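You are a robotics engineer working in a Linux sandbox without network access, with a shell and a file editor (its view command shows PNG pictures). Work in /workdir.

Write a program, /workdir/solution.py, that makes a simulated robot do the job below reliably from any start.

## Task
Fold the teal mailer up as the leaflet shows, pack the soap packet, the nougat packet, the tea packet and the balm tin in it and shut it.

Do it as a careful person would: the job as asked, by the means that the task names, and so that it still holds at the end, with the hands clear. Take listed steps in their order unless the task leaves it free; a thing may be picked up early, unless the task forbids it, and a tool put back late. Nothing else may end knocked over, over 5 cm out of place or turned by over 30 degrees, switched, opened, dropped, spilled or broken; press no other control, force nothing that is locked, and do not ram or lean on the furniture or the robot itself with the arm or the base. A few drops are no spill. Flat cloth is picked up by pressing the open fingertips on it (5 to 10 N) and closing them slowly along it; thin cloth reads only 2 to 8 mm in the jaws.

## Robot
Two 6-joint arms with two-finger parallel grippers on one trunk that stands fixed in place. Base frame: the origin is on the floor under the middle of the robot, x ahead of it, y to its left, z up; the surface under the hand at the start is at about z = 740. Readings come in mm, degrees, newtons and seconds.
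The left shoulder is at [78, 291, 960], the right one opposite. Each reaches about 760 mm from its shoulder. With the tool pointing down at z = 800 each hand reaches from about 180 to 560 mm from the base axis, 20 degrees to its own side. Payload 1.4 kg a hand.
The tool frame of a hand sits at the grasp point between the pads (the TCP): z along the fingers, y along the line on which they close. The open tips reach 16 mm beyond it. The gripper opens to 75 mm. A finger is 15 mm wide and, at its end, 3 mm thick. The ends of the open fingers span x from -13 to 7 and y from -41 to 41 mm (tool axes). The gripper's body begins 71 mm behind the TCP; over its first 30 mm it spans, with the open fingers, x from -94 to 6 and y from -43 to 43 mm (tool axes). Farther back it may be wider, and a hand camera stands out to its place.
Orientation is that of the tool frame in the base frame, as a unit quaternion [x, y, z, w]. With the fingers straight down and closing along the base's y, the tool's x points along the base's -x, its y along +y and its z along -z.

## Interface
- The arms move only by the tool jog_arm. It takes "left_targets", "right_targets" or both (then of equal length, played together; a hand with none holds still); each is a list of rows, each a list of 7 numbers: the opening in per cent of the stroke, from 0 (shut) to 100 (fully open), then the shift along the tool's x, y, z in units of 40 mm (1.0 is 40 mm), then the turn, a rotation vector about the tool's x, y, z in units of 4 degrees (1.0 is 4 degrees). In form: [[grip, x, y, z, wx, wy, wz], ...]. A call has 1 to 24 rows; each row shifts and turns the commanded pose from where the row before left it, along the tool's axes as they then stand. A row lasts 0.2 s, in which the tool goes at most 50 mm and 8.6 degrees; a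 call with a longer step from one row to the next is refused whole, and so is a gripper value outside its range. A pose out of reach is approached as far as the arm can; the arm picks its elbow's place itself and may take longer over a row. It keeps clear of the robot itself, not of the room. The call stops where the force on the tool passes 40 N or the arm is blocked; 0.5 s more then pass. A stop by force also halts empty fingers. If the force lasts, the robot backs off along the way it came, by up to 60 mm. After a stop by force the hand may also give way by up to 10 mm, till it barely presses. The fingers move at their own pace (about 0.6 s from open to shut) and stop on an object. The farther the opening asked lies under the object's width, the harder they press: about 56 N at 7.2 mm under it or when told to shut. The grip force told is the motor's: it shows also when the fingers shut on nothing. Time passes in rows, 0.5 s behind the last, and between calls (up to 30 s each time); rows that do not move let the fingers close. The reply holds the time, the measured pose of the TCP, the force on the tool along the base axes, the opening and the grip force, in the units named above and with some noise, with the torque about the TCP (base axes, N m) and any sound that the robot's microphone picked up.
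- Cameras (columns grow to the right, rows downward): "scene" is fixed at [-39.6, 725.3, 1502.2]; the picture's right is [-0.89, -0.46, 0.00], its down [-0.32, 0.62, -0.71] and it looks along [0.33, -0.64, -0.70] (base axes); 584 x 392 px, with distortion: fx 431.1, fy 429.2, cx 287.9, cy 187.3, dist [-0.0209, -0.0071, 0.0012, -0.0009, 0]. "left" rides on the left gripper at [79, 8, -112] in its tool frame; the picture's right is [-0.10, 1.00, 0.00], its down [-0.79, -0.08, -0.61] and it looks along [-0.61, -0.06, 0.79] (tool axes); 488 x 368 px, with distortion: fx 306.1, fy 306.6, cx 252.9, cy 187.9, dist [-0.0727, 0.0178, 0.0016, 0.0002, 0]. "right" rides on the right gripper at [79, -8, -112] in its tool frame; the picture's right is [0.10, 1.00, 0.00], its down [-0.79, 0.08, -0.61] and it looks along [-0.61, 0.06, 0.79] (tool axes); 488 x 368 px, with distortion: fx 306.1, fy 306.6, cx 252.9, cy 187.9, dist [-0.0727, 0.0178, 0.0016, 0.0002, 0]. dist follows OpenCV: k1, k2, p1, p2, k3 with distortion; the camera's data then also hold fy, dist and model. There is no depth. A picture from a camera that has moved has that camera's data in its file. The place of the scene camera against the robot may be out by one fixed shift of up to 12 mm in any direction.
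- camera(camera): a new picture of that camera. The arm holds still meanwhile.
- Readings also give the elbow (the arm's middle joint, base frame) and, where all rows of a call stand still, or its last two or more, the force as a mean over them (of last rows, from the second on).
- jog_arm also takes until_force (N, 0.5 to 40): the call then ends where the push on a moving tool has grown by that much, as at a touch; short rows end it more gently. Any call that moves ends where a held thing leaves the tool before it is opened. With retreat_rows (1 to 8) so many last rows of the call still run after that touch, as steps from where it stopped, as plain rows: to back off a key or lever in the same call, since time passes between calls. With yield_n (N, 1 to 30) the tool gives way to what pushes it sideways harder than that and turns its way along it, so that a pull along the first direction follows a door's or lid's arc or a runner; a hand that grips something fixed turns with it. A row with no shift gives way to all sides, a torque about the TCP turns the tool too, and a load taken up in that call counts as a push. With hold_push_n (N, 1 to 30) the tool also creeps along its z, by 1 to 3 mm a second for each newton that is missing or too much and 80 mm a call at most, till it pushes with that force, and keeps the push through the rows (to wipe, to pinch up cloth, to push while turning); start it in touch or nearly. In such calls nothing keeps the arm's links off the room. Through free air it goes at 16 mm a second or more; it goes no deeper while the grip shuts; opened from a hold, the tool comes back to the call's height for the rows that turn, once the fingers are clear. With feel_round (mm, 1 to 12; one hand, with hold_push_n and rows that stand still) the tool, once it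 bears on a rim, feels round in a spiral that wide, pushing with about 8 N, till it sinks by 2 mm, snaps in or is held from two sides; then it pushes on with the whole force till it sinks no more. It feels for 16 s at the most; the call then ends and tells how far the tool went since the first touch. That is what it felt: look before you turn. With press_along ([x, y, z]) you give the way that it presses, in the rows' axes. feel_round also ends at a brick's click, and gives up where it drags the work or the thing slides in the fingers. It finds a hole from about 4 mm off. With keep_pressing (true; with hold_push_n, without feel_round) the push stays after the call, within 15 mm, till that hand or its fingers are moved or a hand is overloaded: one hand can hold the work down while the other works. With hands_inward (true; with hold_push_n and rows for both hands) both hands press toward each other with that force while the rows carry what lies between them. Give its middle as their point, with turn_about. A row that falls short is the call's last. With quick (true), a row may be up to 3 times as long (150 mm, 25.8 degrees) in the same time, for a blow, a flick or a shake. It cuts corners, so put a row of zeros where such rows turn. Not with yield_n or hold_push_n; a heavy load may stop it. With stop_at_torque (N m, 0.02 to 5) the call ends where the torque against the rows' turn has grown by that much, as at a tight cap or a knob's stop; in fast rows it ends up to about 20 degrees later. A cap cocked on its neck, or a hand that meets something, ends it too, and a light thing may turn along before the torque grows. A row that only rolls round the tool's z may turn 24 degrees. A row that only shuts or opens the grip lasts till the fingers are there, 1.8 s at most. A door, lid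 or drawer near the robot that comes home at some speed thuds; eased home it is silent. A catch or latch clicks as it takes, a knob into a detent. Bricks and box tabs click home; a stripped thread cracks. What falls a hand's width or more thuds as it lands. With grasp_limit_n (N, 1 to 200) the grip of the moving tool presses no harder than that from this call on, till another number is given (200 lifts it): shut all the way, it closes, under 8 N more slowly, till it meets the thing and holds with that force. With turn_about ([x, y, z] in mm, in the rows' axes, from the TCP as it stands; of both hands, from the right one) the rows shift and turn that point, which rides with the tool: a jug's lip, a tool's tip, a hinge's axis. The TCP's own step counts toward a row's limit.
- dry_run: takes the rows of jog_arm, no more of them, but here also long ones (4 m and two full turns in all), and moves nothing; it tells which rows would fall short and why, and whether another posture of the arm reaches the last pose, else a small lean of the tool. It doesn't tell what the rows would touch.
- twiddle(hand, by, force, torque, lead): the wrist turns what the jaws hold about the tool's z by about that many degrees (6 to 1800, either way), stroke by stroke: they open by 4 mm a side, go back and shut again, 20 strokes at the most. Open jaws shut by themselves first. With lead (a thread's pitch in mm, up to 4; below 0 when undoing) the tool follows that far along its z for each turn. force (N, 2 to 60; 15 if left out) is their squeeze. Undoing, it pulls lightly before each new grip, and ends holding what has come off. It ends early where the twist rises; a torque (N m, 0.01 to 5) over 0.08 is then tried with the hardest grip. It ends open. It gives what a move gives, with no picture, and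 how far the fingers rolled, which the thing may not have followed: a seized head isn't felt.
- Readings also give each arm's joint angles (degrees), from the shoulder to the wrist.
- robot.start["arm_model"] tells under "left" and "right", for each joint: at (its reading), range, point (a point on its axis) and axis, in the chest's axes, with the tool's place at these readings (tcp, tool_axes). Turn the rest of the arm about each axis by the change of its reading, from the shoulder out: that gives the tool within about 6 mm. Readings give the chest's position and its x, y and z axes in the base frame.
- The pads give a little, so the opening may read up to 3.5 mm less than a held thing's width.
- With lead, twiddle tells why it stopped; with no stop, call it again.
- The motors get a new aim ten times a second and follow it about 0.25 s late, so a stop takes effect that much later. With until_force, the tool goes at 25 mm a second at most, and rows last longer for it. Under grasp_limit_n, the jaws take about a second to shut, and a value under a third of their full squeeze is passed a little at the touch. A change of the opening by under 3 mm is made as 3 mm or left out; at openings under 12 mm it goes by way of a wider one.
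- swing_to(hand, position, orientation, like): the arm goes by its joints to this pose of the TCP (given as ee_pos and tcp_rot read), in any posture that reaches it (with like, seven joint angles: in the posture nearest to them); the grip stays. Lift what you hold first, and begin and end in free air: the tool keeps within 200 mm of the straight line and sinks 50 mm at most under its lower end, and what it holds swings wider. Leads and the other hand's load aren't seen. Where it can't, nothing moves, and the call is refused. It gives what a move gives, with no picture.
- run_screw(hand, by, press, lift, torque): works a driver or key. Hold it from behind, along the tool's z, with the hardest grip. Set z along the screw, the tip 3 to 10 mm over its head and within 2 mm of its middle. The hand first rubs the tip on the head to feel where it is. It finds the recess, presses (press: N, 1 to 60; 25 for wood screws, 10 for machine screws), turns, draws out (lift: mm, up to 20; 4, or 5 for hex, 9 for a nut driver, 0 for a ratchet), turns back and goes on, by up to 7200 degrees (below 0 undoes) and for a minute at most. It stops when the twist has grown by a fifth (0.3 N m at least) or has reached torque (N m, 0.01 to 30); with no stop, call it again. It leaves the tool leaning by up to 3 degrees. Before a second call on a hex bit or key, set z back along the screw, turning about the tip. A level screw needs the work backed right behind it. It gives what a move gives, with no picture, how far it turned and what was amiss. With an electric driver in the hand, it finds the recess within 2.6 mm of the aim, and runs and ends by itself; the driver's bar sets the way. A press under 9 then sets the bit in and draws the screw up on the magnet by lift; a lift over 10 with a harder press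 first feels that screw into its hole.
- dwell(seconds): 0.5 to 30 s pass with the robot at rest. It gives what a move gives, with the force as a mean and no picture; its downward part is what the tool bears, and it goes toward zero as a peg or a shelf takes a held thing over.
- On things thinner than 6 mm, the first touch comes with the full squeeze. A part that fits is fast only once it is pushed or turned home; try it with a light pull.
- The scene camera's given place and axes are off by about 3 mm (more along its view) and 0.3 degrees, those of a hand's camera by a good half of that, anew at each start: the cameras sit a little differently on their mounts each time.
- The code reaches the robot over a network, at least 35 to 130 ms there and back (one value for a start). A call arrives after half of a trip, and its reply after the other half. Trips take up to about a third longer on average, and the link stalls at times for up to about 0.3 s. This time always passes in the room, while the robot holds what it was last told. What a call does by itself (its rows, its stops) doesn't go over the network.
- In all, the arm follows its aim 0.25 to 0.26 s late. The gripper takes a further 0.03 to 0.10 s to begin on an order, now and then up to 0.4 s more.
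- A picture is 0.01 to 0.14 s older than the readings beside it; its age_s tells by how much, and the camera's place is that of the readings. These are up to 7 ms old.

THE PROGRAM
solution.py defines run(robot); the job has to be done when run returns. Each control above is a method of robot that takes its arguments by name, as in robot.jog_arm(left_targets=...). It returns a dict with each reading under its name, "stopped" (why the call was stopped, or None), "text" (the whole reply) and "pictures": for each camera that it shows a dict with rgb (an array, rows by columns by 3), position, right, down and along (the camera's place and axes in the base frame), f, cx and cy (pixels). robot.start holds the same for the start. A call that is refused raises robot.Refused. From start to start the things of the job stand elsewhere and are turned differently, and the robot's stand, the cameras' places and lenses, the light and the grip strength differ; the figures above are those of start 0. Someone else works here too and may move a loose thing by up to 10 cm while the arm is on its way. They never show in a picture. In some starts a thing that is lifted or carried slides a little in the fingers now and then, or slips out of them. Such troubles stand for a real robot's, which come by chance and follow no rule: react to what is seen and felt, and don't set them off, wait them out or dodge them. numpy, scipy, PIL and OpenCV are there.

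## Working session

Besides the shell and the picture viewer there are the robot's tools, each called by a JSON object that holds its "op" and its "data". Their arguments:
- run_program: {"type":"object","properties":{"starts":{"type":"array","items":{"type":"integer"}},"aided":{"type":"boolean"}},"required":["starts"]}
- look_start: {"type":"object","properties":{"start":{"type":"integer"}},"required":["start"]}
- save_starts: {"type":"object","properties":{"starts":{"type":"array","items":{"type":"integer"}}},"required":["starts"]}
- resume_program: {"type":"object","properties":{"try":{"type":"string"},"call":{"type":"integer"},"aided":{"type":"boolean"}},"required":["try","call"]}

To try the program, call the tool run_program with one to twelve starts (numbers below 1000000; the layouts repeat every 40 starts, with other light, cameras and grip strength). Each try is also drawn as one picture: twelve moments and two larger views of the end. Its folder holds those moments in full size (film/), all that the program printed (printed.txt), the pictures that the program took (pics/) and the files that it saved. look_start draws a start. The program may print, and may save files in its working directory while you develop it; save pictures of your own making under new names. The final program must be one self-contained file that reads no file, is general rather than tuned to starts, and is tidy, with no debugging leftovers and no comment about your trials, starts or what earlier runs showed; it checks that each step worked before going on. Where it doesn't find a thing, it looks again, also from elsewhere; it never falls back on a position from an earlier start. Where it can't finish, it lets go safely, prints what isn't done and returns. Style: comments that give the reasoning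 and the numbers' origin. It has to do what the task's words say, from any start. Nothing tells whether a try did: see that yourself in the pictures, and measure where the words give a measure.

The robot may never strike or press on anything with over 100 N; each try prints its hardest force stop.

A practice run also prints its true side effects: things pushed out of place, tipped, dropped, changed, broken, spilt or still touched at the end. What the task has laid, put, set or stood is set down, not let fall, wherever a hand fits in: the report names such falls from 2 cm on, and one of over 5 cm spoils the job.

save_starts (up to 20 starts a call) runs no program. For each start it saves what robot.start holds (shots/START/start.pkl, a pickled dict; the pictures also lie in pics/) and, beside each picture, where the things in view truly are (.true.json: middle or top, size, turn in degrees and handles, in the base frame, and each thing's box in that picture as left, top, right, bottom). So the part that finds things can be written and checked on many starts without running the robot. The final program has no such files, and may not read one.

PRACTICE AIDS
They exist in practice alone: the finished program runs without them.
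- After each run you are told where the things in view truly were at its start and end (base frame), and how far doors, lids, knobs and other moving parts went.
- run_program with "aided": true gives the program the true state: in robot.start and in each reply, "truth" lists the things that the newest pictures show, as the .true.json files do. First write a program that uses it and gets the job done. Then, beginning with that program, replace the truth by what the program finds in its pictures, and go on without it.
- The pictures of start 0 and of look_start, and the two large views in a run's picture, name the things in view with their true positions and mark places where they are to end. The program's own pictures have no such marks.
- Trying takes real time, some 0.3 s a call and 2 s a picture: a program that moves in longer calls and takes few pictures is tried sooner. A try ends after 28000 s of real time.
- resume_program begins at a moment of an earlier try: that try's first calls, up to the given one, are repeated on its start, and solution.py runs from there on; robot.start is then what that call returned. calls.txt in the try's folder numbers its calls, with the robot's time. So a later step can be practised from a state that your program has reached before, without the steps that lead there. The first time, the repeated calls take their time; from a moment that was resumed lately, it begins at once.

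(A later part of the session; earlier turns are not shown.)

```bash
cd /workdir; cat LK.py FB.py S.py; cat mg.sh full.sh; cat dev.py; diff bak/src_105/g_walls.py src/g_walls.py; diff bak/src_105/j_job.py src/j_job.py
```

```text
"""per inner_wall attempt: top/inner angle at each event"""
import sys,glob,re
for n in sys.argv[1:]:
  for d in sorted(glob.glob(f'/workdir/runs/{n}*/log.txt'),key=lambda d:int(d.split('start')[-1].split('/')[0])):
    st={};row=[];s='r';cnt=0
    for l in open(d):
        if '|' in l: st.update((k,int(v)) for k,v in re.findall(r'(\w+)=(-?\d+)',l.split('|')[-1]))
        w=l.split()[0] if l.split() else ''
        s='l' if st.get('ro',0)>80 and st.get('lt',0)>25 else 'r'
        a=lambda:'%d/%d'%(st.get(s+'t',0),st.get(s+'i',0))
        if '[175.  33.' in l: row=[d.split('/')[-2][4:].replace('start','s'),s,'F%d B%d o%d'%(st['F'],st['B'],st[s+'o']),a()]
        elif not row: continue
        elif w=='down': row+=['dn',a(),'o%d'%st[s+'o']]
        elif w=='pinched': row+=['p',a()]
        elif w=='again': row+=['a%d'%st[s+'t']]
        elif w=='slid': row+=['s%d'%st[s+'t']]
        elif w.startswith('@'): row+=[w,a()]
        elif 'click' in l: row+=['C'*l.count('click')]
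        elif w=='seat': row+=['seat',a()]
        elif w in('SEE','TROUBLE'):
            cnt+=1
            if cnt<6: print(*row)
            row=[]
import sys,re
for r in sys.argv[2:]:
    out=[];on=False
    for l in open(f'runs/{r}/log.txt'):
        if '== ck 4' in l: on=True
        if not on: continue
        m=re.findall(r'\b([FB])=(-?\d+)',l.split('|')[-1]);w=l.split()[0] if l.split() else ''
        if w.startswith('square'): out.append('sq(%s,%s)'%tuple('%.0f'%float(v) for v in re.search(r'\[(.*?)\]',l)[1].split()[1:3]));w=''
        if m or w in('dragged',): out.append((w[:4] if w[:1] not in '[' else 'mv' if w else '')+':'+''.join(a+b for a,b in m))
    print(r,' '.join(out)[:int(sys.argv[1])])
"""condensed batch summary"""
import sys,glob,re,os
n=sys.argv[1] if len(sys.argv)>1 else sorted(os.listdir('/workdir/runs'))[-1][:3]
for d in sorted(glob.glob(f'/workdir/runs/{n}_*'),key=lambda d:int(d.split('start')[-1])):
    L=open(d+'/log.txt').read().split('\n');out=[];see=0;st={}
    for l in L:
        if '|' in l: st.update(re.findall(r'(\w+)=(-?\d+)',l.split('|')[-1]))
        if l.startswith(('SEE','shove','aside')): see+=1
        m=re.match(r'== ck (\w+) at call (\d+) t=(\d+)',l)
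        if m: out.append(f'[{m[1]}:{see}]');see=0;t=m[3]
        elif l.startswith('TROUBLE'): out.append('!'+l[8:60].split('|')[0].strip()+';')
        elif 'limit at' in l: out.append('FORCE'+l.split()[0])
        elif 'blocked' in l: out.append('BLOCK'+l.split()[0])
        elif 'out of reach' in l: out.append('REACH'+l.split()[0])
        elif re.match(r'(dev\.)?\w*(Trouble|Error)',l): out.append('END '+l[:90])
        elif l.startswith('wall'): out.append(l)
    print(d.split('_')[-1],' '.join(out),'| lid=%s T=%s'%(st.get('lid'),st.get('T')))
# mg.sh end 'pre-code' run:ck ...  -> solution.py resuming at whichever checkpoint matches
end=$1; pre=$2; shift; shift
cat > /workdir/solution.py <<EOT
import sys;sys.path.insert(0,'/workdir')
import dev
from dev import *
@guarded
def run(robot):
    F,k=auto(robot,*'$*'.split())
    $pre
    stages(F,k,$end)
EOT
for c in "$@"; do grep -H "== ck ${c#*:} " /workdir/runs/${c%:*}*/log.txt | sed 's#/workdir/runs/##; s#/log.txt:==##'; done
cat > /workdir/solution.py <<EOT
import sys;sys.path.insert(0,'/workdir')
from dev import *
@guarded
def run(robot):
    stages(Job(fresh(robot)),0${1:+,$1})
EOT
"""dev harness: loads src/*.py into one namespace, logs, checkpoints"""
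import glob,pickle,os,time,traceback
for _f in sorted(glob.glob('/workdir/src/*.py')): exec(compile(open(_f).read(),_f,'exec'))
np.set_printoptions(precision=1,suppress=True,linewidth=200)
def log(*a,**k):
    with open('log.txt','a') as f: print(*a,file=f,**k)
SHORT={'front wall':'F','back wall':'B','lid':'lid','tuck flap':'T','left front ear':'lfe','right front ear':'rfe','left back ear':'lbe','right back ear':'rbe','left outer wall':'lo','left wall top':'lt','left inner wall':'li','right outer wall':'ro','right wall top':'rt','right inner wall':'ri','left lid wing':'lw','right lid wing':'rw'}
class Spy:
    def __init__(s,robot,n=0):
        s.robot=robot;s.Refused=robot.Refused;s.start=dict(robot.start);s.n=n;s.truth={};s.see(robot.start);s.t=0
    def see(s,r):
        s.truth={t['name']:t for t in r.get('truth',[])}
    def __getattr__(s,name):
        def call(**kw):
            r=getattr(s.robot,name)(**kw);s.n+=1;s.see(r);s.t=r.get('time',s.t)
            if r.get('stopped'): log('   #%d stopped: %s'%(s.n,r['stopped']))
            for l in r['text'].split('\n'):
                if any(w in l for w in('short','heard')): log('   #%d'%s.n,l[:200])
            return r
        return call
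    def angles(s): return {v:s.truth['teal mailer '+k]['now'] for k,v in SHORT.items() if 'teal mailer '+k in s.truth}
    def state(s,only=None):
        m=s.truth.get('teal mailer');a=s.angles()
        return ('' if only else '#%d '%s.n)+s.delta(dict(a,**(dict(x=m['centre'][0],y=m['centre'][1],yaw=m['yaw'],tilt=m['tilt']) if m else {})))
    seen={}
    def delta(s,a):
        ch={k:v for k,v in a.items() if abs(v-s.seen.get(k,0))>=(0.6 if k in "FB" else 1.5)};s.seen.update(ch);return ' '.join(f'{k}={v:.0f}' for k,v in ch.items())
    def box(s):
        m=s.truth['teal mailer'];return pose([*m['centre'][:2],740],rz(m['yaw']))
def save(name,rig,**kw):
    d={k:v for k,v in rig.__dict__.items() if k!='robot'}
    pickle.dump(dict(rig=d,n=rig.robot.n,**kw),open(f'ck_{name}.pkl','wb'));log(f'== ck {name} at call {rig.robot.n} t={rig.robot.t:.0f}')
def load(robot,run,name):
    d=pickle.load(open(glob.glob(f'/workdir/runs/{run}*/ck_{name}.pkl'.replace('/*/','/'))[0],'rb'))
    rig=Rig.__new__(Rig);rig.__dict__.update(d['rig']);rig.robot=Spy(robot,d['n']);return rig,d
def tipT(B,p,R): return B@pose(np.array(p,float)-R@[0,0,TIP],R)
def tip(rig,h,B): return apply(inv(B)@rig.where(h),[0,0,TIP])
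def shot(rig,*cams):
    for c in cams or ['scene']: rig.picture(c)
def relocate(rig,h,B):
    v=rig.picture(h);f=fit_camera(v,inv(B)@v.place,(30,20,12,8,5,3,3))
    Bn=v.place@inv(f[0]);p=apply(inv(Bn)@rig.where(h),[0,0,TIP]);w=apply(Bn,[p[0],p[1],0])
    R=rz(yaw_of(Bn));return pose([*(w-R@[p[0],p[1],0])[:2],740],R)
def ptT(B,p,R,pt): return B@pose(np.array(p,float)-R@np.array(pt,float),R)
def ptat(rig,h,B,pt): return apply(inv(B)@rig.where(h),pt)
def leanof(rig,h,B):
    z=(inv(B)@rig.where(h))[:3,2];return np.degrees([np.arctan2(z[0],-z[2]),np.arctan2(z[1],-z[2])])
def segd(a0,a1,b0,b1):
    u=a1-a0;v=b1-b0;w=a0-b0
    a=(u*u).sum(-1)+1e-9;b=(u*v).sum(-1);c=(v*v).sum(-1)+1e-9;d=(u*w).sum(-1);e=(v*w).sum(-1)
    s=np.clip((b*e-c*d)/(a*c-b*b+1e-6),0,1);t=np.clip((b*s+e)/c,0,1);s=np.clip((b*t-d)/a,0,1)
    return np.linalg.norm(w+s[...,None]*u-t[...,None]*v,axis=-1)
CAPN=['motor','back','front','cam','brk','rail','f+','f-','g+','g-','fore','wrist','w2']
def capsules(arm,q,op):
    T,P,A=arm.chain(q);s=arm.side;o=op/2
    C=np.array([[-44,0,-170,-44,0,-110,34],[-80,-28,-87,-80,28,-87,17],[-10,-28,-87,-10,28,-87,17],[85,-8,-112,85,8,-112,24],[0,0,-110,70,0,-120,14],[-44,-45,-95,-44,45,-95,14],
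     [0,o+2,12,0,o+12,-60,7],[0,-o-2,12,0,-o-12,-60,7],[0,o+2,12,-80,o+12,-58,7],[0,-o-2,12,-80,-o-12,-58,7]],float)
    return np.r_[apply(T,C[:,:3]),P[2:5]],np.r_[apply(T,C[:,3:6]),P[3:6]],np.r_[C[:,6],40,50,30]
def clearance(arms,q,op=(0,0)):
    a0,a1,ra=capsules(arms[LEFT],q[0],op[0]);b0,b1,rb=capsules(arms[RIGHT],q[1],op[1])
    d=segd(a0[:,None],a1[:,None],b0[None],b1[None])-ra[:,None]-rb;i,j=np.unravel_index(d.argmin(),d.shape)
    return round(d.min()),CAPN[i],CAPN[j]
def offline(i=15):
    st=pickle.load(open(f'/workdir/shots/{i}/start.pkl','rb'));return {h:Arm(st,h) for h in HANDS}
def ik(arm,T,push=None):
    az=np.degrees(np.arctan2(T[1,3]-300*arm.side,T[0,3]-60));best=None
    for roll in (0,-80,80):
        c,q,m=arm.command_for(T,np.array([-az,30,90,60,90,roll]),push)
        if m<.5: return q
def guarded(f):
    def run(robot):
        t=time.time()
        try: f(robot)
        except Exception: log(traceback.format_exc()[-500:])
        log('wall %.0f'%(time.time()-t))
    return run
SPY=[None]
def note(*a,end=None): log(*a,'|',SPY[0].state(end) if SPY[0] else '',end=';  ' if end else None)
_load=load
def load(robot,run,name):
    rig,d=_load(robot,run,name);SPY[0]=rig.robot;return rig,d
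def fresh(robot):
    SPY[0]=Spy(robot);return Rig(SPY[0])
def truebox(spy):
    m=spy.truth['teal mailer'];B=pose([*m['centre'][:2],740],rz(m['yaw']));P=[];Q=[]
    for k,t in spy.truth.items():
        for nm,x in(('left outer wall',-98.3),('right outer wall',98.3)):
            if k.endswith(nm): P.append([x,0]);Q.append(t['pivot'][:2])
        for nm,y in(('front wall',-56.4),('back wall',56.4)):
            if k.endswith(nm): P.append([0,y]);Q.append(t['pivot'][:2])
    P=np.array(P+[[0,0]],float);Q=np.array(Q+[m['centre'][:2]])
    f=lambda x:np.r_[(P@rz(x[2])[:2,:2].T+x[:2]-Q).ravel(),x[2]-m['yaw']]
    x=least_squares(f,[*m['centre'][:2],m['yaw']]).x;return pose([x[0],x[1],740],rz(x[2]))
def cheat(F,off=(3.8,-.4,0)):
    F.rig.picture('scene');F.box=shifted(truebox(F.rig.robot),off);note('box',F.box[:2,3],round(yaw_of(F.box),1))
DEBUG=False
ALL=[]
def keep(name,obj):
    import gzip;pickle.dump(obj,open(name+'.pkl','wb'))
def renew(v,gap=0,rig=None):
    d=dict(rgb=v.rgb,right=v.place[:3,0],down=v.place[:3,1],along=v.place[:3,2],position=v.place[:3,3],f=v.focal[0],fy=v.focal[1],cx=v.centre[0],cy=v.centre[1],dist=v.dist)
    w=View(d,v.name)
    if v.name in HANDS: w.hide(v.place@inv(v.seat),gap)
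    return w
def miss(F,thing,place):
    q='';t=F.rig.robot.truth.get(thing.name)
    if place is None: return None,q
    if not t: return place[:2,3].round(),q
    return place[:2,3].round(),'err',place[:2,3]-t['centre'][:2],0 if thing.round else round((yaw_of(place)-t['yaw']+90)%180-90),q
def slim(v):
    w=View.__new__(View);w.__dict__.update({k:x for k,x in v.__dict__.items() if k not in('cool','teal','warm','hue','vivid','bright','chroma')});return w
def fat(v):
    w=renew(v);w.clear=v.clear;return w
LONG={'F':'front','B':'back','lid':'lid','T':'tuck','lfe':'left front ear','rfe':'right front ear','lbe':'left back ear','rbe':'right back ear','lo':'left outer','lt':'left top','li':'left inner','ro':'right outer','rt':'right top','ri':'right inner','lw':'left wing','rw':'right wing'}
SEEN=[]
def seen(F,views,before,doubtful,agreement):
    spy=F.rig.robot;tb=truebox(spy) if 'teal mailer' in spy.truth else None;ta=spy.angles()
    SEEN.append(dict(V=[slim(v) for v in views],before=before,doubtful=doubtful,fixed=F.fixed,box=F.box,angles=dict(F.angles),tb=tb,ta=dict(spy.seen),n=spy.n))
    bad={k:round(F.angles[LONG[k]]) for k,v in ta.items() if abs(F.angles[LONG[k]]-v)>7 or LONG[k] in doubtful}
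    note('SEE',F.box[:2,3].round(),round(yaw_of(F.box),1),'' if tb is None else 'err %.0f %.0f %.1f'%(*(F.box-tb)[:2,3],wrap(yaw_of(F.box)-yaw_of(tb))),' '.join(f'{k}~{v}' for k,v in bad.items()),'%.2f'%agreement)
def ck(F,name): save(name,F.rig,F={k:v for k,v in F.__dict__.items() if k!='rig'})
def resume(robot,run,name):
    rig,d=load(robot,run,name);F=Job(rig);F.__dict__.update(d['F']);return F
STAGES=['calibrate','clear_table','line_up','calibrate','stand_back_wall','face_robot','stand_front_wall','fold_ears','stand_outer_walls','lock_side_walls','pack_all','fold_wings','close_lid']
def stages(F,a=0,b=None):
    try:
        for i,n in list(enumerate(STAGES))[a:b]: getattr(F,n)();ck(F,str(i+1))
    finally:
        keep('views',dict(V=[(n,slim(v)) for n,v in ALL],hue=F.table and F.table.chroma));keep('seen',SEEN)
def auto(robot,*cands):
    """resume from whichever of the checkpoints 'run:ck' matches robot.start"""
    for c in cands:
        run,name=c.split(':')
        for f in glob.glob(f'/workdir/runs/{run}*/ck_{name}.pkl'):
            r=pickle.load(open(f,'rb'))['rig']['reading']
            if np.abs(np.array(r['left_joint angles']+r['right_joint angles'])-np.array(robot.start['left_joint angles']+robot.start['right_joint angles'])).max()<0.25 and abs(r['time']-robot.start['time'])<3:
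                log('resumed',f.split('/')[-2],name);return resume(robot,f.split('/')[-2]+'/',name),int(name)
    raise Exception('no checkpoint matches')
DEBUG_SKIP=[]
MODE=['H']
0a1,3
> BESIDE_LID = (115, 45, 232), hand_down(180, 35, 180)
> 
> 
10a14,32
>     def take_lid(self, hand):
>         """Grip the standing lid by its top and draw it upright, wherever it leaned before."""
>         rig, rot = self.rig, hand_down(180, 45, 180)
>         grasp = self.own(hand, apply(panel_poses(self.angles)["lid"], (35, 216, 0)), rot)
>         rig.travel({hand: self.own(hand, *BESIDE_LID)}, {hand: STROKE})
>         rig.move(hand, grasp @ pose((0, 0, -60)), grasp, pace=15)
>         rig.grip(hand, 0)
>         note('gripped', rig.gap(hand))
>         if rig.gap(hand) < 1:
>             raise Trouble("the jaws missed the lid")
>         rig.move(hand, self.own(hand, (35, 58, 160), rot), pace=12)
>         note('upright')
> 
>     def leave_lid(self, hand):
>         rig = self.rig
>         rig.grip(hand, STROKE)
>         rig.move(hand, rig.aim[hand] @ pose((0, 0, -60)), self.own(hand, *BESIDE_LID), pace=20)
>         note('put')
> 
12c34
<         """Take the blank by the top of its standing lid and set it down at `goal`."""
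---
>         """Lift the blank by its standing lid and set it down at `goal`."""
14,17c36,37
<         # The jaws draw the lid upright, wherever it leaned before.
<         first, grasp, clear = (self.own(hand, point, hand_down(180, lean, 180)) for point, lean in (
<             (apply(panel_poses(self.angles)["lid"], (35, 216, 0)), 45), ((35, 58, 160), 45), ((115, 45, 232), 35)))
<         grasp, clear, back = inv(start) @ grasp, inv(start) @ clear, pose((0, 0, -60))
---
>         self.take_lid(hand)
>         grasp = inv(start) @ rig.aim[hand]
21,27c41
<         rig.travel({hand: start @ clear}, {hand: STROKE})
<         rig.move(hand, first @ back, first, pace=15)
<         rig.grip(hand, 0)
<         note('gripped', rig.gap(hand))
<         if rig.gap(hand) < 1:
<             raise Trouble("the jaws missed the lid")
<         rig.move(hand, start @ grasp, *way, pace=12, spin=4)
---
>         rig.move(hand, *way, pace=12, spin=4)
32,34c46
<         rig.grip(hand, STROKE)
<         rig.move(hand, goal @ grasp @ back, goal @ clear, pace=20)
<         note('put')
---
>         self.leave_lid(hand)
112,122c124,141
<     def square(self, hand, heading=3.0):
<         """Lay the fingers' slanted backs on two ears and draw them together: the long walls stand up."""
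<         rig, rot = self.rig, hand_down(heading, 41, heading + 180)
<         self.stand_by(hand, rot, 72)
<         rig.move(hand, self.own(hand, (80, -5, 125), rot))
<         self.press(hand, self.own(hand, (80, -3, 64), rot), 20)
<         note('rails', self.tip(hand))
<         gaps = np.linspace(72, 42, 8)
<         rig.play({hand: [self.own(hand, (80, -3, z), rot) for z in np.linspace(64, 58, 8)]}, {hand: gaps},
<                  {hand: [(0, 0, -22)]})
<         note('square', self.tip(hand), rig.force(hand))
---
>     def square(self, hand):
>         """Lay the fingers' slanted backs on the level tops of two ears and draw them together. That holds the
>         mailer down, and the long walls at 85 to 90 degrees: at less an ear is in the way of a side wall's top,
>         at more a wall's corner. Left to themselves they stand at 85, and a millimetre makes a degree."""
>         rig, rot = self.rig, hand_down(0, 41, 180)
>         above = self.own(hand, (80, 0, 76), rot)
>         self.stand_by(hand, rot, STROKE)
>         rig.move(hand, self.own(hand, (80, -5, 125), rot), above)
>         rig.settle(hand, above, most=10)
>         self.press(hand, shifted(rig.aim[hand], UP * -13), 10)
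>         note('square', self.tip(hand))
>         for gap in (STROKE, 68, 68):
>             # The two walls sway together, and the soft arm would go along.
>             back = self.way(hand, (0, np.clip(-self.tip(hand)[1], -6, 6), 0))
>             rig.play({hand: [shifted(rig.aim[hand], back)] * 3}, {hand: gap}, {hand: [-20 * UP]})
>             note('square', self.tip(hand))
>             if abs(self.tip(hand)[1]) > 12 or self.tip(hand)[2] < 30:
>                 raise Trouble("the fingers slid off the ears")
127,128c146,149
<         self.stand_by(hand, rot, 34)
<         rig.move(hand, self.own(hand, (140, 0, 115), rot), self.own(hand, (138, 0, 44), rot), pace=20)
---
>         self.stand_by(hand, rot, 62)
>         rig.move(hand, self.own(hand, (150, 0, 115), rot), self.own(hand, (148, 0, 46), rot), pace=20)
>         rig.move(hand, self.own(hand, (126, 0, 41), rot), pace=6)
>         rig.play({hand: [rig.aim[hand]] * 3}, {hand: [52, 43, 34]})
153c174,176
<         """Get under the prised inner wall and on to the outer wall, and stand that up."""
---
>         """Get under the prised inner wall, and stand the outer wall up by it. The steeper the inner wall
>         is, and the more often it has slipped off the finger, the farther in that has to go."""
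>         radius = 104 - min(0.6 * max(self.angles[hand + " inner"] - 20, 0) + 5 * self.misses, 18)
156c179
<         self.side_path(hand, [(234, 14, 0, 54), (230, 5, 0, 54), (206, 5, 0, 54)], 5)
---
>         self.side_path(hand, [(234, 14, 0, 54), (230, 5, 0, 54), (102 + radius, 5, 0, 54)], 5)
158c181
<         arc = [(101 + 104 * cosd(a), 104 * sind(a), 0, 54) for a in np.linspace(3, 100, 10)]
---
>         arc = [(101 + radius * cosd(a), radius * sind(a), 0, 54) for a in np.linspace(3, 100, 10)]
177a201,202
>         if rig.gap(hand) < CARD / 2:
>             raise Trouble("the jaws missed a side wall")
178a204
>         rig.robot.dwell(seconds=25)
196d221
<         clicks = rig.clicks
203,216c228,243
<         for _ in range(3):
<             self.side_path(hand, [(101.5, 16, 13, 0), (101.5, 30, 13, 0)], 5)
<             rig.play({hand: [self.side_pose(hand, 100, 30, 10, -1)] * 4}, {hand: 0})
<             note('again', rig.gap(hand))
<             # A light pinch sliding down the wall draws the tabs into their slots.
<             rig.play({hand: [rig.aim[hand]] * 3}, grasp_limit_n=4)
<             note('light', rig.gap(hand))
<             rig.play({hand: [self.side_pose(hand, 100, z, 10, roll) for z, roll in zip(np.linspace(29, 11, 12), (0, -2, -2, 0) * 3)]},
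<                      pushes={hand: [(0, 0, -f) for f in (2, 4, 6)]})
<             note('slid', self.tip(hand), rig.gap(hand))
<             rig.play({hand: [self.side_pose(hand, 100, 14, 10, 0)] * 2}, grasp_limit_n=200)
<             if rig.clicks > clicks:
<                 break
<         rig.play({hand: [rig.aim[hand]] * 4}, {hand: [13, 16, 22, 30]})
---
> 
>     def draw_tabs(self, hand):
>         """A light pinch sliding down the wall draws the tabs into their slots. True if they click."""
>         rig, clicks = self.rig, self.rig.clicks
>         self.side_path(hand, [(101.5, 16, 13, 0), (101.5, 30, 13, 0)], 5)
>         rig.play({hand: [self.side_pose(hand, 100, 30, 10, -1)] * 4}, {hand: 0})
>         note('again', rig.gap(hand))
>         rig.play({hand: [rig.aim[hand]] * 3}, grasp_limit_n=4)
>         rows = [self.side_pose(hand, 100, z, 10, roll) for z, roll in zip(np.linspace(29, 11, 12), (0, -2, -2, 0) * 3)]
>         rig.play({hand: rows}, pushes={hand: [(0, 0, -f) for f in (2, 4, 6)]})
>         note('slid', self.tip(hand), rig.gap(hand))
>         rig.play({hand: [self.side_pose(hand, 100, 14, 10, 0)] * 2}, grasp_limit_n=200)
>         return rig.clicks > clicks
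> 
>     def leave_wall(self, hand):
>         self.rig.play({hand: [self.rig.aim[hand]] * 4}, {hand: [13, 16, 22, 30]})
219d245
<         return rig.clicks - clicks
11a12
>     creased = ()    # the sides on which the wall's top has been creased
56,57c57,59
<     def see(self, *doubtful):
<         """Measure the mailer's pose and angles, from either side and from either front corner."""
---
>     def see(self, *doubtful, hoped=None):
>         """Measure the mailer's pose and angles, from either side and from either front corner.
>         Angles that are only hoped for have to explain the pictures better than those known."""
68,69c70,73
<         self.box, self.angles, agreement = fit_mailer(views, self.box, self.angles, doubtful, self.fixed)
<         seen(self, views, before, doubtful, agreement)
---
>         guesses = [self.angles] + ([{**self.angles, **hoped}] if hoped else [])
>         fits = [fit_mailer(views, self.box, guess, doubtful, self.fixed) for guess in guesses]
>         self.box, self.angles, _ = max(fits, key=lambda fit: np.prod(fit[2]))
>         seen(self, views, before, doubtful, _[0])
75a80
>             self.misses += 1
76a82
>         self.misses = 0
103c109
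<     def face_robot(self, lift=35.0):
---
>     def face_robot(self):
109c115
<             return -10 < x < 16 and abs(y) < 22 and abs(yaw_of(self.box) + 90) < 4.5
---
>             return -10 < x < 13 and abs(y) < 20 and abs(yaw_of(self.box) + 90) < 4.5
112,113c118,125
<             self.stow(other(self.lid_hand()))
<             self.carry(self.lid_hand(), goal, lift)
---
>             if self.angles["front"] > 60:
>                 hand = LEFT if self.box[1, 3] > 0 else RIGHT
>                 self.stow(other(hand))
>                 self.take_front(hand, shifted(goal, (-3, 0, 0)))
>                 self.let_go(hand)
>             else:
>                 self.stow(other(self.lid_hand()))
>                 self.carry(self.lid_hand(), goal)
153,155c165,186
<     def is_locked(self, hand):
<         outer, top, inner = (self.angles[f"{hand} {part}"] for part in ("outer", "top", "inner"))
<         return outer > 80 and top + inner > 150
---
>     def stand_left_wall_again(self):
>         """Pressing on the left ears, while the right wall is locked, lays the left wall down."""
>         self.face_robot()
>         self.seat(RIGHT)
>         self.free_outer(LEFT)
>         self.stand_by(LEFT, rolled_hand(54, 32), 27)
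>         self.outer_wall(LEFT)
>         self.stand_by(LEFT, rolled_hand(54, 32), 0)
>         self.lift_off(RIGHT)
> 
>     def hold_square(self):
>         """Stand both long walls up, one after the other, and keep them so by their left ears."""
>         self.hold_front(LEFT, 24 if MODE[0] == 'G' else 12)
>         self.take_lid(RIGHT)
>         self.leave_lid(RIGHT)
>         self.angles.update(front=85.0, back=85.0)
>         if MODE[0] == 'G':
>             return self.stand_by(RIGHT, rolled_hand(40, 32), 36)
>         self.let_go(LEFT)
>         self.pin_upright(RIGHT)
>         self.square(LEFT)
>         self.lift_off(RIGHT)
157,158c188,189
<     def lock_side_walls(self):
<         creased = set()
---
>     def lock_side_wall(self, hand):
>         parts = [f"{hand} {part}" for part in ("outer", "top", "inner", "front ear", "back ear")] + ["front", "back"]
161,162d191
<             hand = LEFT if self.is_locked(RIGHT) else RIGHT
<             holder = other(hand)
164,168c193,194
<             if self.is_locked(holder):
<                 self.seat(holder)
<                 self.free_outer(hand)
<                 self.stand_by(hand, rolled_hand(54, 32), 27)
<                 self.outer_wall(hand)
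---
>             if hand == RIGHT:
>                 self.hold_square()
170,173c196,198
<                 self.pin_upright(hand)
<                 self.square(holder)
<                 self.lift_off(hand)
<             if hand not in creased:
---
>                 self.fold("left outer", 25, self.stand_left_wall_again)
>                 self.seat(RIGHT)
>             if hand not in self.creased:
175c200
<                 creased.add(hand)
---
>                 self.creased += (hand,)
176a202,207
>             # These are the angles to which the wall springs back if its tabs don't hold.
>             self.angles.update(zip(parts, (50.0, 40.0, 70.0)))
>             for _ in range(5):
>                 if self.draw_tabs(hand):
>                     break
>             self.leave_wall(hand)
178c209
<             self.lift_off(holder)
---
>             self.let_go(LEFT) if hand == RIGHT and MODE[0] == 'G' else self.lift_off(other(hand))
180,181d210
<             self.angles.update({f"{hand} {part}": 90.0 for part in ("outer", "top", "inner", "front ear", "back ear")},
<                                front=90.0, back=90.0)
183,184c212,219
<         self.persist("the side walls won't lock", step, lambda: all(map(self.is_locked, HANDS)),
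<                      lambda: self.see(*(f"{h} {part}" for h in HANDS for part in ("outer", "top", "inner"))), tries=6)
---
>         self.persist(f"the {hand} side wall won't lock", step, lambda: self.angles[hand + " outer"] > 84,
>                      lambda: self.see(other(hand) + " outer", hoped=dict.fromkeys(parts, 90.0)), tries=4)
>         self.angles.update(dict.fromkeys(parts, 89.5))
>         self.fixed = {*self.fixed, *parts}
> 
>     def lock_side_walls(self):
>         self.lock_side_wall(RIGHT)
>         self.lock_side_wall(LEFT)
187,188d221
<         self.fixed = [name for name in HINGES if name.split()[-1] not in ("lid", "tuck", "wing")]
<         self.angles.update(dict.fromkeys(self.fixed, 89.5))
212c245
<             self.face_robot(0)
---
>             self.face_robot()
221c254
<         self.face_robot(0)
---
>         self.face_robot()
```

```bash
cd /workdir; python S.py 115 | cut -c1-420; python LK.py 115 | cut -c1-200 | head -30; python FB.py 420 115_start49 115_start56 115_start48 115_start53 115_start54
```

```text
start45 [1:0] !the jaws missed the tea packet; !the tea packet isn't to be seen; !the tea packet isn't to be seen; !the tea packet isn't to be seen; !the tea packet isn't to be seen; !the tea packet isn't to be seen; !the tea packet isn't to be seen; !the tea packet isn't to be seen; END dev.Trouble: the tea packet isn't to be seen wall 685 | lid=None T=None
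start48 [1:0] [2:4] [3:1] [4:0] [5:4] [6:1] [7:3] [8:2] [9:2] !the jaws missed a side wall; !the jaws missed a side wall; !the jaws missed a side wall; !the jaws missed a side wall; END dev.Trouble: the right side wall won't lock wall 1332 | lid=1 T=11
start49 [1:0] [2:4] [3:2] [4:0] [5:3] [6:1] [7:3] [8:2] [9:2] [10:3] wall 1331 | lid=-1 T=16
start53 [1:0] !the jaws missed the soap packet; [2:5] [3:1] [4:0] [5:4] [6:1] [7:3] [8:2] [9:2] END dev.Trouble: the right side wall won't lock wall 2328 | lid=1 T=13
start54 [1:0] [2:4] [3:4] [4:0] [5:3] [6:1] [7:3] [8:2] [9:2] !the right arm can't reach where it has to go; !the right arm can't reach where it has to go; END dev.Trouble: the right side wall won't lock wall 1704 | lid=6 T=12
start55 [1:0] [2:3] [3:4] [4:0] [5:4] [6:1] [7:3] [8:2] [9:2] !the right arm can't reach where it has to go; FORCE#564 !the right arm can't reach where it has to go; FORCE#612 END dev.Trouble: the right side wall won't lock wall 1804 | lid=1 T=10
start56 [1:0] !a thing slipped from the jaws; !the jaws missed the balm tin; [2:6] [3:3] [4:0] [5:3] [6:1] [7:3] [8:2] [9:2] REACH#626 END dev.Trouble: the right side wall won't lock wall 1985 | lid=1 T=11
start59 [1:0] [2:4] [3:4] [4:0] [5:4] [6:1] [7:3] [8:2] [9:2] !the right arm can't reach where it has to go; !the jaws missed the front wall; !the jaws missed the front wall; END dev.Trouble: the right side wall won't lock wall 1491 | lid=1 T=10
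s49 r F87 B83 o32 52/15 dn 89/70 o90 p 71/109 a70 CC s80 seat 83/96
s49 l F87 B88 o33 47/17 dn 98/60 o89 p 72/108 a78 CC s81 seat 91/90
s53 r F89 B84 o32 44/16 dn 52/108 o89 p 57/122 a57 s59 a61 s61 a64 s64 a65 s65 a65 s65 seat 37/81
s53 r F89 B84 o48 39/72 dn 60/99 o89 p 63/117 a63 s63 a65 s65 a65 s67 a67 s67 a67 s67 seat 38/80
s53 r F89 B84 o47 38/72 dn 60/98 o89 p 62/117 a62 s62 a65 s65 a65 s67 a67 s67 a67 s67 seat 37/81
s53 r F89 B83 o48 39/72 dn 58/102 o89 p 60/120 a62 s62 a64 s64 a64 s64 a64 s64 a64 s66 seat 36/81
s54 r F88 B80 o35 44/17 dn 51/107 o89 p 57/123 a57 s60 a62 s62 a63 s63 a63 s63 a63 s65 seat 33/83
s54 r F88 B79 o47 38/72 dn 46/113 o89 p 56/124 a56 s61 a61 s61 a63 s64 a64 s64 a64 s64 seat 35/81
s55 r F88 B80 o34 42/16 dn 45/106 o89 p 54/125 a55 s59 a60 s62 a63 s63 a69 s69 a69 s69 seat 34/83
s55 r F89 B80 o47 37/72 dn 50/110 o89 p 56/123 a56 s61 a61 s61 a63 s63 a63 s63 a63 s63 seat 33/83
s56 r F85 B81 o52 20/13 dn 55/106 o91 p 59/121 a58 s61 a59 s61 a60 s60 a59 s59 a59 s59 seat 27/89
s56 r F88 B82 o48 31/71 dn 34/71 o91 p 34/71 a34 s34 a34 s34 a34 s34 a32 s32 a32 s32 seat 35/84
s56 r F87 B84 o49 33/71 dn 33/71 o91 p 33/71 a34 s33 a33 s33 a33 s33 a33 s33 a33 s33 seat 35/84
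s56 r F85 B86 o49 33/71 dn 33/71 o91 p 35/71 a35 s33 a33 s33 a33 s33 a33 s33 a33 s33 seat 35/84
s59 r F89 B79 o33 43/16 dn 44/105 o89 p 54/124 a55 s60 a60 s61 a61 s63 a63 s63 a63 s63 seat 33/82
115_start49 kept:F47 off:F22 off:B80 upri:B86 carr:B73 put:B80 pris:B79 held:F138B78 off:F82 pin:B77 held:B72 held:F75 held:F76 drag:F89 grip:B69 upri:B84 put:B80 pin:F82 sq(1,56) :F83 sq(-1,53) sq(0,53) :F87B83 sq(0,53) seat:B87 ears:B88
115_start56 kept:F48 off:F21 off:B80 grip:B82 upri:B86 carr:B73 put:B80 kept:B79 held:F140B78 off:F83 held:B72 held:F76 held:B71 held:F76 drag:F89 grip:B70 upri:F89B85 put:B80 pin:F83 sq(-0,55) sq(-2,52) sq(-0,52) :F85B81 sq(-0,52) drag:F88B76 fron:F89 upri:B85 put:B80 pin:F83 sq(-3,53) :F84 sq(-3,50) :F85 sq(-3,49) :F88 sq(-4,49) :B82 drag:F89B78 grip:B77 upri:B86 put:B80 pin:F83 sq(-3,52) sq(-4,49) :F84 sq(-5,47) :F88B81 sq(-7
115_start48 kept:F19 kept:F70 off:F33 unde:F26 off:B84 upri:B87 carr:B73 put:B83 off:B83 held:F142 off:F84 pin:B78 held:B74 held:F76 held:B76 held:F74 mv:B74 drag:F89 grip:B72 upri:B84 pin:F84 sq(2,57) sq(0,54) :F86B82 sq(-0,53) :F90B87 sq(-0,53) drag:F89B82 upri:B86 put:B84 pin:F84 sq(-2,56) sq(-2,54) sq(-1,53) :F89B86 sq(-1,53) drag:B82 upri:B86 put:B84 pin:F84 sq(-3,56) sq(-4,54) :B85 sq(-3,53) :F89B87 sq(-3,53) drag:B82 grip
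115_start53 kept:F47 off:F20 off:B84 grip:B81 upri:B85 carr:B75 put:B84 kept:B82 kept:B82 held:F137B80 off:F81 pin:B77 held:B72 held:F74 held:B76 mv:B74 drag:F89 grip:B72 upri:B84 down:B79 pinc:B80 mv:B81 slid:B82 drag:B81 grip:B83 upri:B84 down:B80 drag:F88 drag:F89B79 grip:B77 upri:B85 put:B84 down:B80 drag:B82 grip:B79 upri:B85 put:B83 down:B80
115_start54 kept:F49 off:F21 off:B79 grip:B78 upri:B87 carr:B74 put:B79 kept:B79 held:F142 off:F84 pin:B76 held:B73 held:F76 held:F77 mv:B72 mv:B71 drag:F89 drag: drag: drag:F88 grip:B66 upri:B85 put:B80 down:F86 drag:F88B78 grip:B79 upri:B85 put:B79 down:F90B78 mv:F89
```

```bash
cd /workdir; python LK.py 105 106| cut -c1-200 | head -50; python FB.py 300 $(ls runs | grep ^105_)
```

```text
s3 r F88 B90 o30 40/19 dn 98/60 o89 p 71/109 a73 CC s80 seat 89/91
s3 l F88 B88 o32 42/17 dn 98/60 o89 p 73/107 a78 CC s80 seat 86/94
s5 r F89 B87 o35 45/12 dn 99/59 o90 p 75/106 CC a79 s79 seat 89/90
s5 l F90 B87 o30 42/16 dn 98/61 o89 p 74/107 a78 CC s80 seat 86/93
s7 r F89 B88 o35 41/14 dn 98/61 o89 p 76/104 a78 CC s80 seat 88/91
s7 l F89 B88 o32 42/17 dn 99/59 o90 p 72/109 a77 CC s80 seat 84/95
s10 r F92 B87 o33 40/20 dn 72/89 o89 p 69/111 a71 s71 a71 s71 a72 s72 CC seat 82/98
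s10 l F91 B87 o34 40/20 dn 98/61 o89 p 71/109 a78 CC s80 seat 91/89
s15 r F91 B88 o31 40/19 dn 98/62 o89 p 71/109 a70 CC s80 seat 86/94
s15 l F91 B88 o31 41/19 dn 98/60 o89 p 71/110 a71 CC s80 seat 88/93
s16 r F86 B87 o35 42/17 dn 98/60 o89 p 71/109 a69 CC s80 seat 82/97
s16 l F88 B87 o29 40/17 dn 98/61 o89 p 72/108 a77 CC s80 seat 87/92
s17 r F92 B86 o32 40/16 dn 72/90 o89 p 69/112 a69 s69 a66 s66 a66 s66 seat 41/80
s17 r F92 B83 o49 41/67 dn 53/105 o90 p 57/122 a57 s61 a61 s61 a61 s61 seat 64/51
s17 r F92 B83 o50 41/68 dn 51/109 o89 p 56/123 a58 s61 a60 s60 a60 s60 seat 60/61
s17 r F92 B83 o49 41/68 dn 51/109 o90 p 56/123 a57 s59 a59 s61 a59 s61 seat 61/59
s17 r F92 B83 o49 41/68 dn 50/110 o90 p 56/123 a57 s61 a60 s60 a60 s62 seat 60/61
s18 r F91 B86 o33 45/13 dn 99/59 o90 p 70/110 a75 s77 a77 CC s80 seat 82/97
s18 l F89 B89 o31 37/19 dn 98/60 o89 p 73/107 a77 CC s81 seat 85/95
s19 r F90 B86 o33 40/18 dn 98/60 o90 p 72/108 a77 CC s80 seat 85/95
s19 l F90 B88 o36 40/16 dn 98/61 o89 p 70/110 a70 CC s80 seat 88/92
105_start1 
105_start10 kept:F22 kept:F75 off:F36 unde:F26 off:B80 carr:B70 put:B80 held:F145 off:F86 pin:B75 held:B71 held:F79 held:B73 sq(-4,46) :F92B87 seat:F91 insi:B89 pres:F89
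105_start15 kept:F15 kept:F64 off:F30 unde:F26 off:B81 grip:B84 carr:B72 put:B81 off:B80 held:F141 off:F84 pin:B77 held:B71 held:F76 held:B74 sq(-4,46) :F91B88 insi:F89B89
105_start16 kept:F48 off:F20 off:B79 grip:B77 carr:B74 put:B79 held:F140B77 off:F83 held:B71 held:F77 rail:F83B68 sq(-0,46) :F86B87 seat:F88 spre:B85 off:B87 insi:F89B89 carr:B91 off:B89 TROU:B91
105_start17 kept:F17 kept:F66 off:F31 unde:F25 off:B83 carr:B73 put:B83 kept:B81 held:F140 off:F83 pin:B77 held:B75 held:F75 held:B73 rail:F80 sq(-1,44) :F92B86 pin:F83B83 sq(-14,46) :F92 pin:F83 sq(-14,45) :F92 pin:F83 sq(-14,46) :F92 pin:F83 sq(-13,46) :F92 pin:F83 sq(-14,46) :F92 SEE:F83
105_start18 kept:F48 off:F20 off:B82 carr:B73 put:B82 off:B80 held:F137B78 off:F81 held:B73 held:F74 rail:F75 sq(-4,41) :F91B86 seat:B89 spre:F89 bent:B86 off:B89
105_start19 kept:F46 off:F19 off:B79 grip:B82 carr:B72 put:B79 held:F143 off:F85 held:B72 held:F75 held:B70 held:F77 sq(-1,44) :F90B86 seat:B88 insi:B89
105_start3 kept:F47 off:F18 off:B79 grip:B82 carr:B72 put:B79 held:F138B76 off:F82 grip:B73 put:B79 held:B68 held:F76 held:B72 rail:B74 sq(-7,45) :F88B90 spre:B88 insi:B89 fron:F90
105_start5 kept:F20 kept:F68 off:F33 unde:F26 off:B80 carr:B73 put:B79 held:F143B77 off:F85 held:B70 held:F78 held:B72 mv:F77 sq(-4,41) :F89B87 seat:F90B90 spre:B87 insi:B89
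105_start7 kept:F11 off:F15 kept:F63 off:F30 unde:F26 off:B80 carr:B74 put:B79 held:F145 off:F86 pin:B77 held:B70 held:F79 held:B73 sq(-5,46) :F89B88 insi:B89
```

```bash
cd /workdir; ls runs | cut -c1-3 | uniq -c | tail -32 | tr '\n' ' '; python LK.py 09 100 101 102 103 104 107 108 109 110 111 112 113 | grep ' r ' | cut -c1-110 | head -70; python FB.py 330 $(ls runs | grep ^113_) | sed 's/kept.*held:F1[34]/../'
```

```text
      1 084       1 085       1 086       1 087       1 088       1 089       1 090       1 091       1 092       1 093       8 094       1 095       1 096      12 097       1 098       4 099       2 100       1 101       1 102       1 103       1 104      10 105       2 106       1 107       1 108       1 109       1 110       1 111       1 112      10 113      12 114       8 115 s0 r F89 B84 o32 41/15 dn 92/68 o89 p 73/108 a77 CC s80 seat 83/96
s1 r F86 B86 o31 38/21 dn 98/62 o89 p 70/110 a70 CC s80 seat 89/92
s1 r F89 B85 o30 38/22 dn 38/22 o30 p 76/104 a77 CC s80 seat 89/91
s2 r F88 B83 o32 40/20 dn 89/69 o90 p 72/108 a74 CC s80 seat 84/95
s4 r F81 B82 o33 38/19 dn 80/82 o89 p 68/112 a70 s70 a68 s72 a68 s72 seat 38/82
s4 r F92 B79 o49 42/66 dn 48/109 o89 p 55/124 a55 s60 a62 s62 a64 s64 seat 37/79
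s4 r F92 B79 o50 38/72 dn 46/110 o89 p 55/124 a56 s60 a62 s62 a64 s64 seat 36/80
s4 r F92 B79 o48 38/73 dn 38/70 o89 p 52/77 a52 s43 a43 s45 a45 s50 seat 34/82
s4 r F92 B79 o49 38/73 dn 41/71 o84 p 41/71 a41 s51 a48 s63 a54 s72 seat 68/115
s6 r F89 B83 o30 36/22 dn 88/76 o89 p 74/107 a75 CC s80 seat 84/95
s8 r F83 B82 o31 40/23 dn 91/71 o89 p 70/110 a70 s78 a78 CC s80 seat 82/97
s9 r F86 B82 o34 41/16 dn 86/75 o89 p 70/110 a70 s76 a76 s77 a77 s77 CC seat 82/98
s11 r F88 B84 o31 41/18 dn 91/70 o89 p 74/107 a76 CC s80 seat 88/92
s12 r F90 B84 o36 37/15 dn 89/73 o90 p 74/106 a76 CC s80 seat 82/97
s13 r F86 B83 o32 42/19 dn 86/74 o89 p 70/110 a70 s77 a77 s79 a79 s79 CC seat 83/97
s14 r F85 B88 o32 42/16 dn 97/64 o89 p 72/109 a77 CC s80 seat 92/88
s4 r F79 B83 o35 40/20 dn 65/95 o90 p 67/113 a66 s66 a68 s68 a66 s69 a68 s68 seat 34/85
s4 r F92 B79 o49 39/67 dn 51/109 o89 p 57/123 a58 s61 a63 s63 a65 s67 a64 s66 seat 32/82
s4 r F91 B91 o44 36/72 dn 26/110 o91 p 28/113 p 28/113 p 29/113 a31 s37 a40 s47 a55 s60 a60 s60 seat 33/84
s4 r F79 B92 o48 35/73 dn 25/103 o85 p 40/126 a48 s56 a57 s60 a59 s61 a60 s60 seat 29/87
s4 r F79 B92 o47 29/74 dn 45/115 o90 p 56/123 a57 s60 a59 s61 a59 s61 a60 s60 seat 29/88
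s4 r F90 B86 o32 41/18 dn 98/60 o89 p 70/110 a70 CC s80 seat 85/94
s17 r F91 B88 o36 43/12 dn 87/75 o89 p 73/107 a77 CC s80 seat 89/91
s17 r F89 B92 o31 46/10 dn 98/62 o89 p 70/111 a70 s73 @lean 73/107 a73 s77 @lean 77/104 a77 CC s80 seat 85/95
s17 r F90 B89 o89 94/86 dn 94/86 o89 p 94/86 a94 s94 a94 s94 a94 s94 a94 s94 a94 s94 seat 94/86
s17 r F90 B88 o89 94/86
s17 r F88 B88 o89 94/86 dn 94/86 o89 p 56/123 a56 s60 a56 s60 a56 s60 a56 s60 a56 s60 seat 34/88
s17 r F87 B86 o31 39/20 dn 98/61 o89 p 69/111
s17 r F83 B92 o45 55/59 dn 77/90 o89 p 69/111 a69 s69 a69 s69 a69 s74 a74 s77 a80 CC s80 seat 82/97
s41 r F88 B86 o34 39/14 dn 84/80 o90 p 76/104 a78 CC s80 seat 94/86
s43 r F82 B88 o27 38/19 dn 76/89 o89 p 70/110 a70 s70 a72 s74 a74 s76 a76 s76 a76 s76 CC seat 81/98
s44 r F88 B85 o34 39/18 dn 97/63 o89 p 70/110 a70 CC s80 seat 84/95
s49 r F84 B56 o33 39/18 dn 22/107 o90 p 19/111 p 19/111 p 19/111 a19 s24 a18 s24 a18 s24 a18 s24 a16 s24 seat 
s50 r F89 B85 o28 34/25 dn 94/67 o89 p 71/109 a72 CC s80 seat 89/91
s51 r F85 B87 o29 43/17 dn 96/63 o89 p 68/112 a71 CC s80 seat 89/92
s52 r F86 B85 o33 41/17 dn 97/60 o90 p 71/110 a71 CC s80 seat 88/93
s53 r F84 B47 o31 44/16 dn 60/23 o98 p 42/19 a41 s44 a44 s44 a44 s44 a44 s44 a44 s44 seat 44/21
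s57 r F89 B83 o33 38/18 dn 88/73 o90 p 70/110 a73 s78 a78 s78 a77 s77 a77 s77 a77 s77 CC seat 80/99
113_start41 ..1B80 off:F84 pin:B78 held:B76 held:F75 held:B73 held:F76 rail:F78 sq(-0,45) :F90B89 ease:F88B86 ears:B88 agai:F87 slid:F89 insi:B89 mv:B90 off:B89 mv:B91 grip:B90 fron:F90 off:B89 pres:F89
113_start43 kept:F47 off:F21 off:B80 grip:B81 carr:B73 put:B79 pris:B79 held:F127B76 off:F75 grip:B73 put:B79 pin:B78 held:B69 held:F70 held:B72 held:F69 mv:B72 rail:B73 sq(-7,44) :F84B90 ease:F82B88 seat:F88 spre:B86 off:B87 insi:F89B89 off:B90 off:B89 off:B90 off:B89
113_start44 ..2 off:F84 held:B69 held:F77 held:B72 held:F75 mv:B71 rail:F77B69 sq(-4,40) :F90B87 ease:F88B85 seat:B87 ears:B88 insi:F89B89 off:B91 off:B89 off:B90 off:B89
113_start48 ..9B81 off:F82 pin:B78 held:B74 held:F75 held:B76 held:F73 mv:B74
113_start49 ..2B77 off:F84 held:B72 held:F76 mv:B71 rail:F86B64 sq(24,1) :F84B56 down:F80 slid:F80 mv:B64 SEE:F78 mv:B69
113_start50 ..0B76 off:F83 held:B70 held:F76 held:B73 held:F75 mv:B71 rail:F77 sq(-6,42) :F91B87 ease:F89B85 seat:B87 ears:B88 spre:F88B87 mv:B88 insi:F89B89 carr:B90 off:B89 off:B90 grip:F90 off:B89 off:B90 off:B89 pres:F89
113_start51 ..2 off:F84 held:B70 held:F77 held:B72 sq(-6,40) :F88B90 ease:F85B87 seat:F88 ears:B87 slid:F89 insi:B89 off:B90 fron:F90 off:B89 off:B90 carr:B91 grip:B90 bent:B86 off:B89 pres:F89
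113_start52 ..0B78 off:F83 pin:B76 held:B72 held:F75 held:B71 held:F76 rail:F77 sq(-4,42) :F88B88 ease:F86B85 seat:F88B86 ears:B88 slid:F89 insi:B89
113_start53 ..1B78 off:F84 pin:B77 held:B71 held:F76 held:B72 mv:B72 rail:F81B67 sq(36,46) :F84B46 ease:B47 down:B57 mv:B55 mv:F74B54 mv:B53 mv:B52 off:B51 seat:F76 SEE:B54
113_start57 ..2 off:F84 pin:B77 held:B71 held:F76 held:B70 held:F77 rail:F79 sq(-4,42) :F91B86 ease:F89B83 seat:B87 ears:B88 spre:B87 seat:B88 insi:F89 see:B89
```

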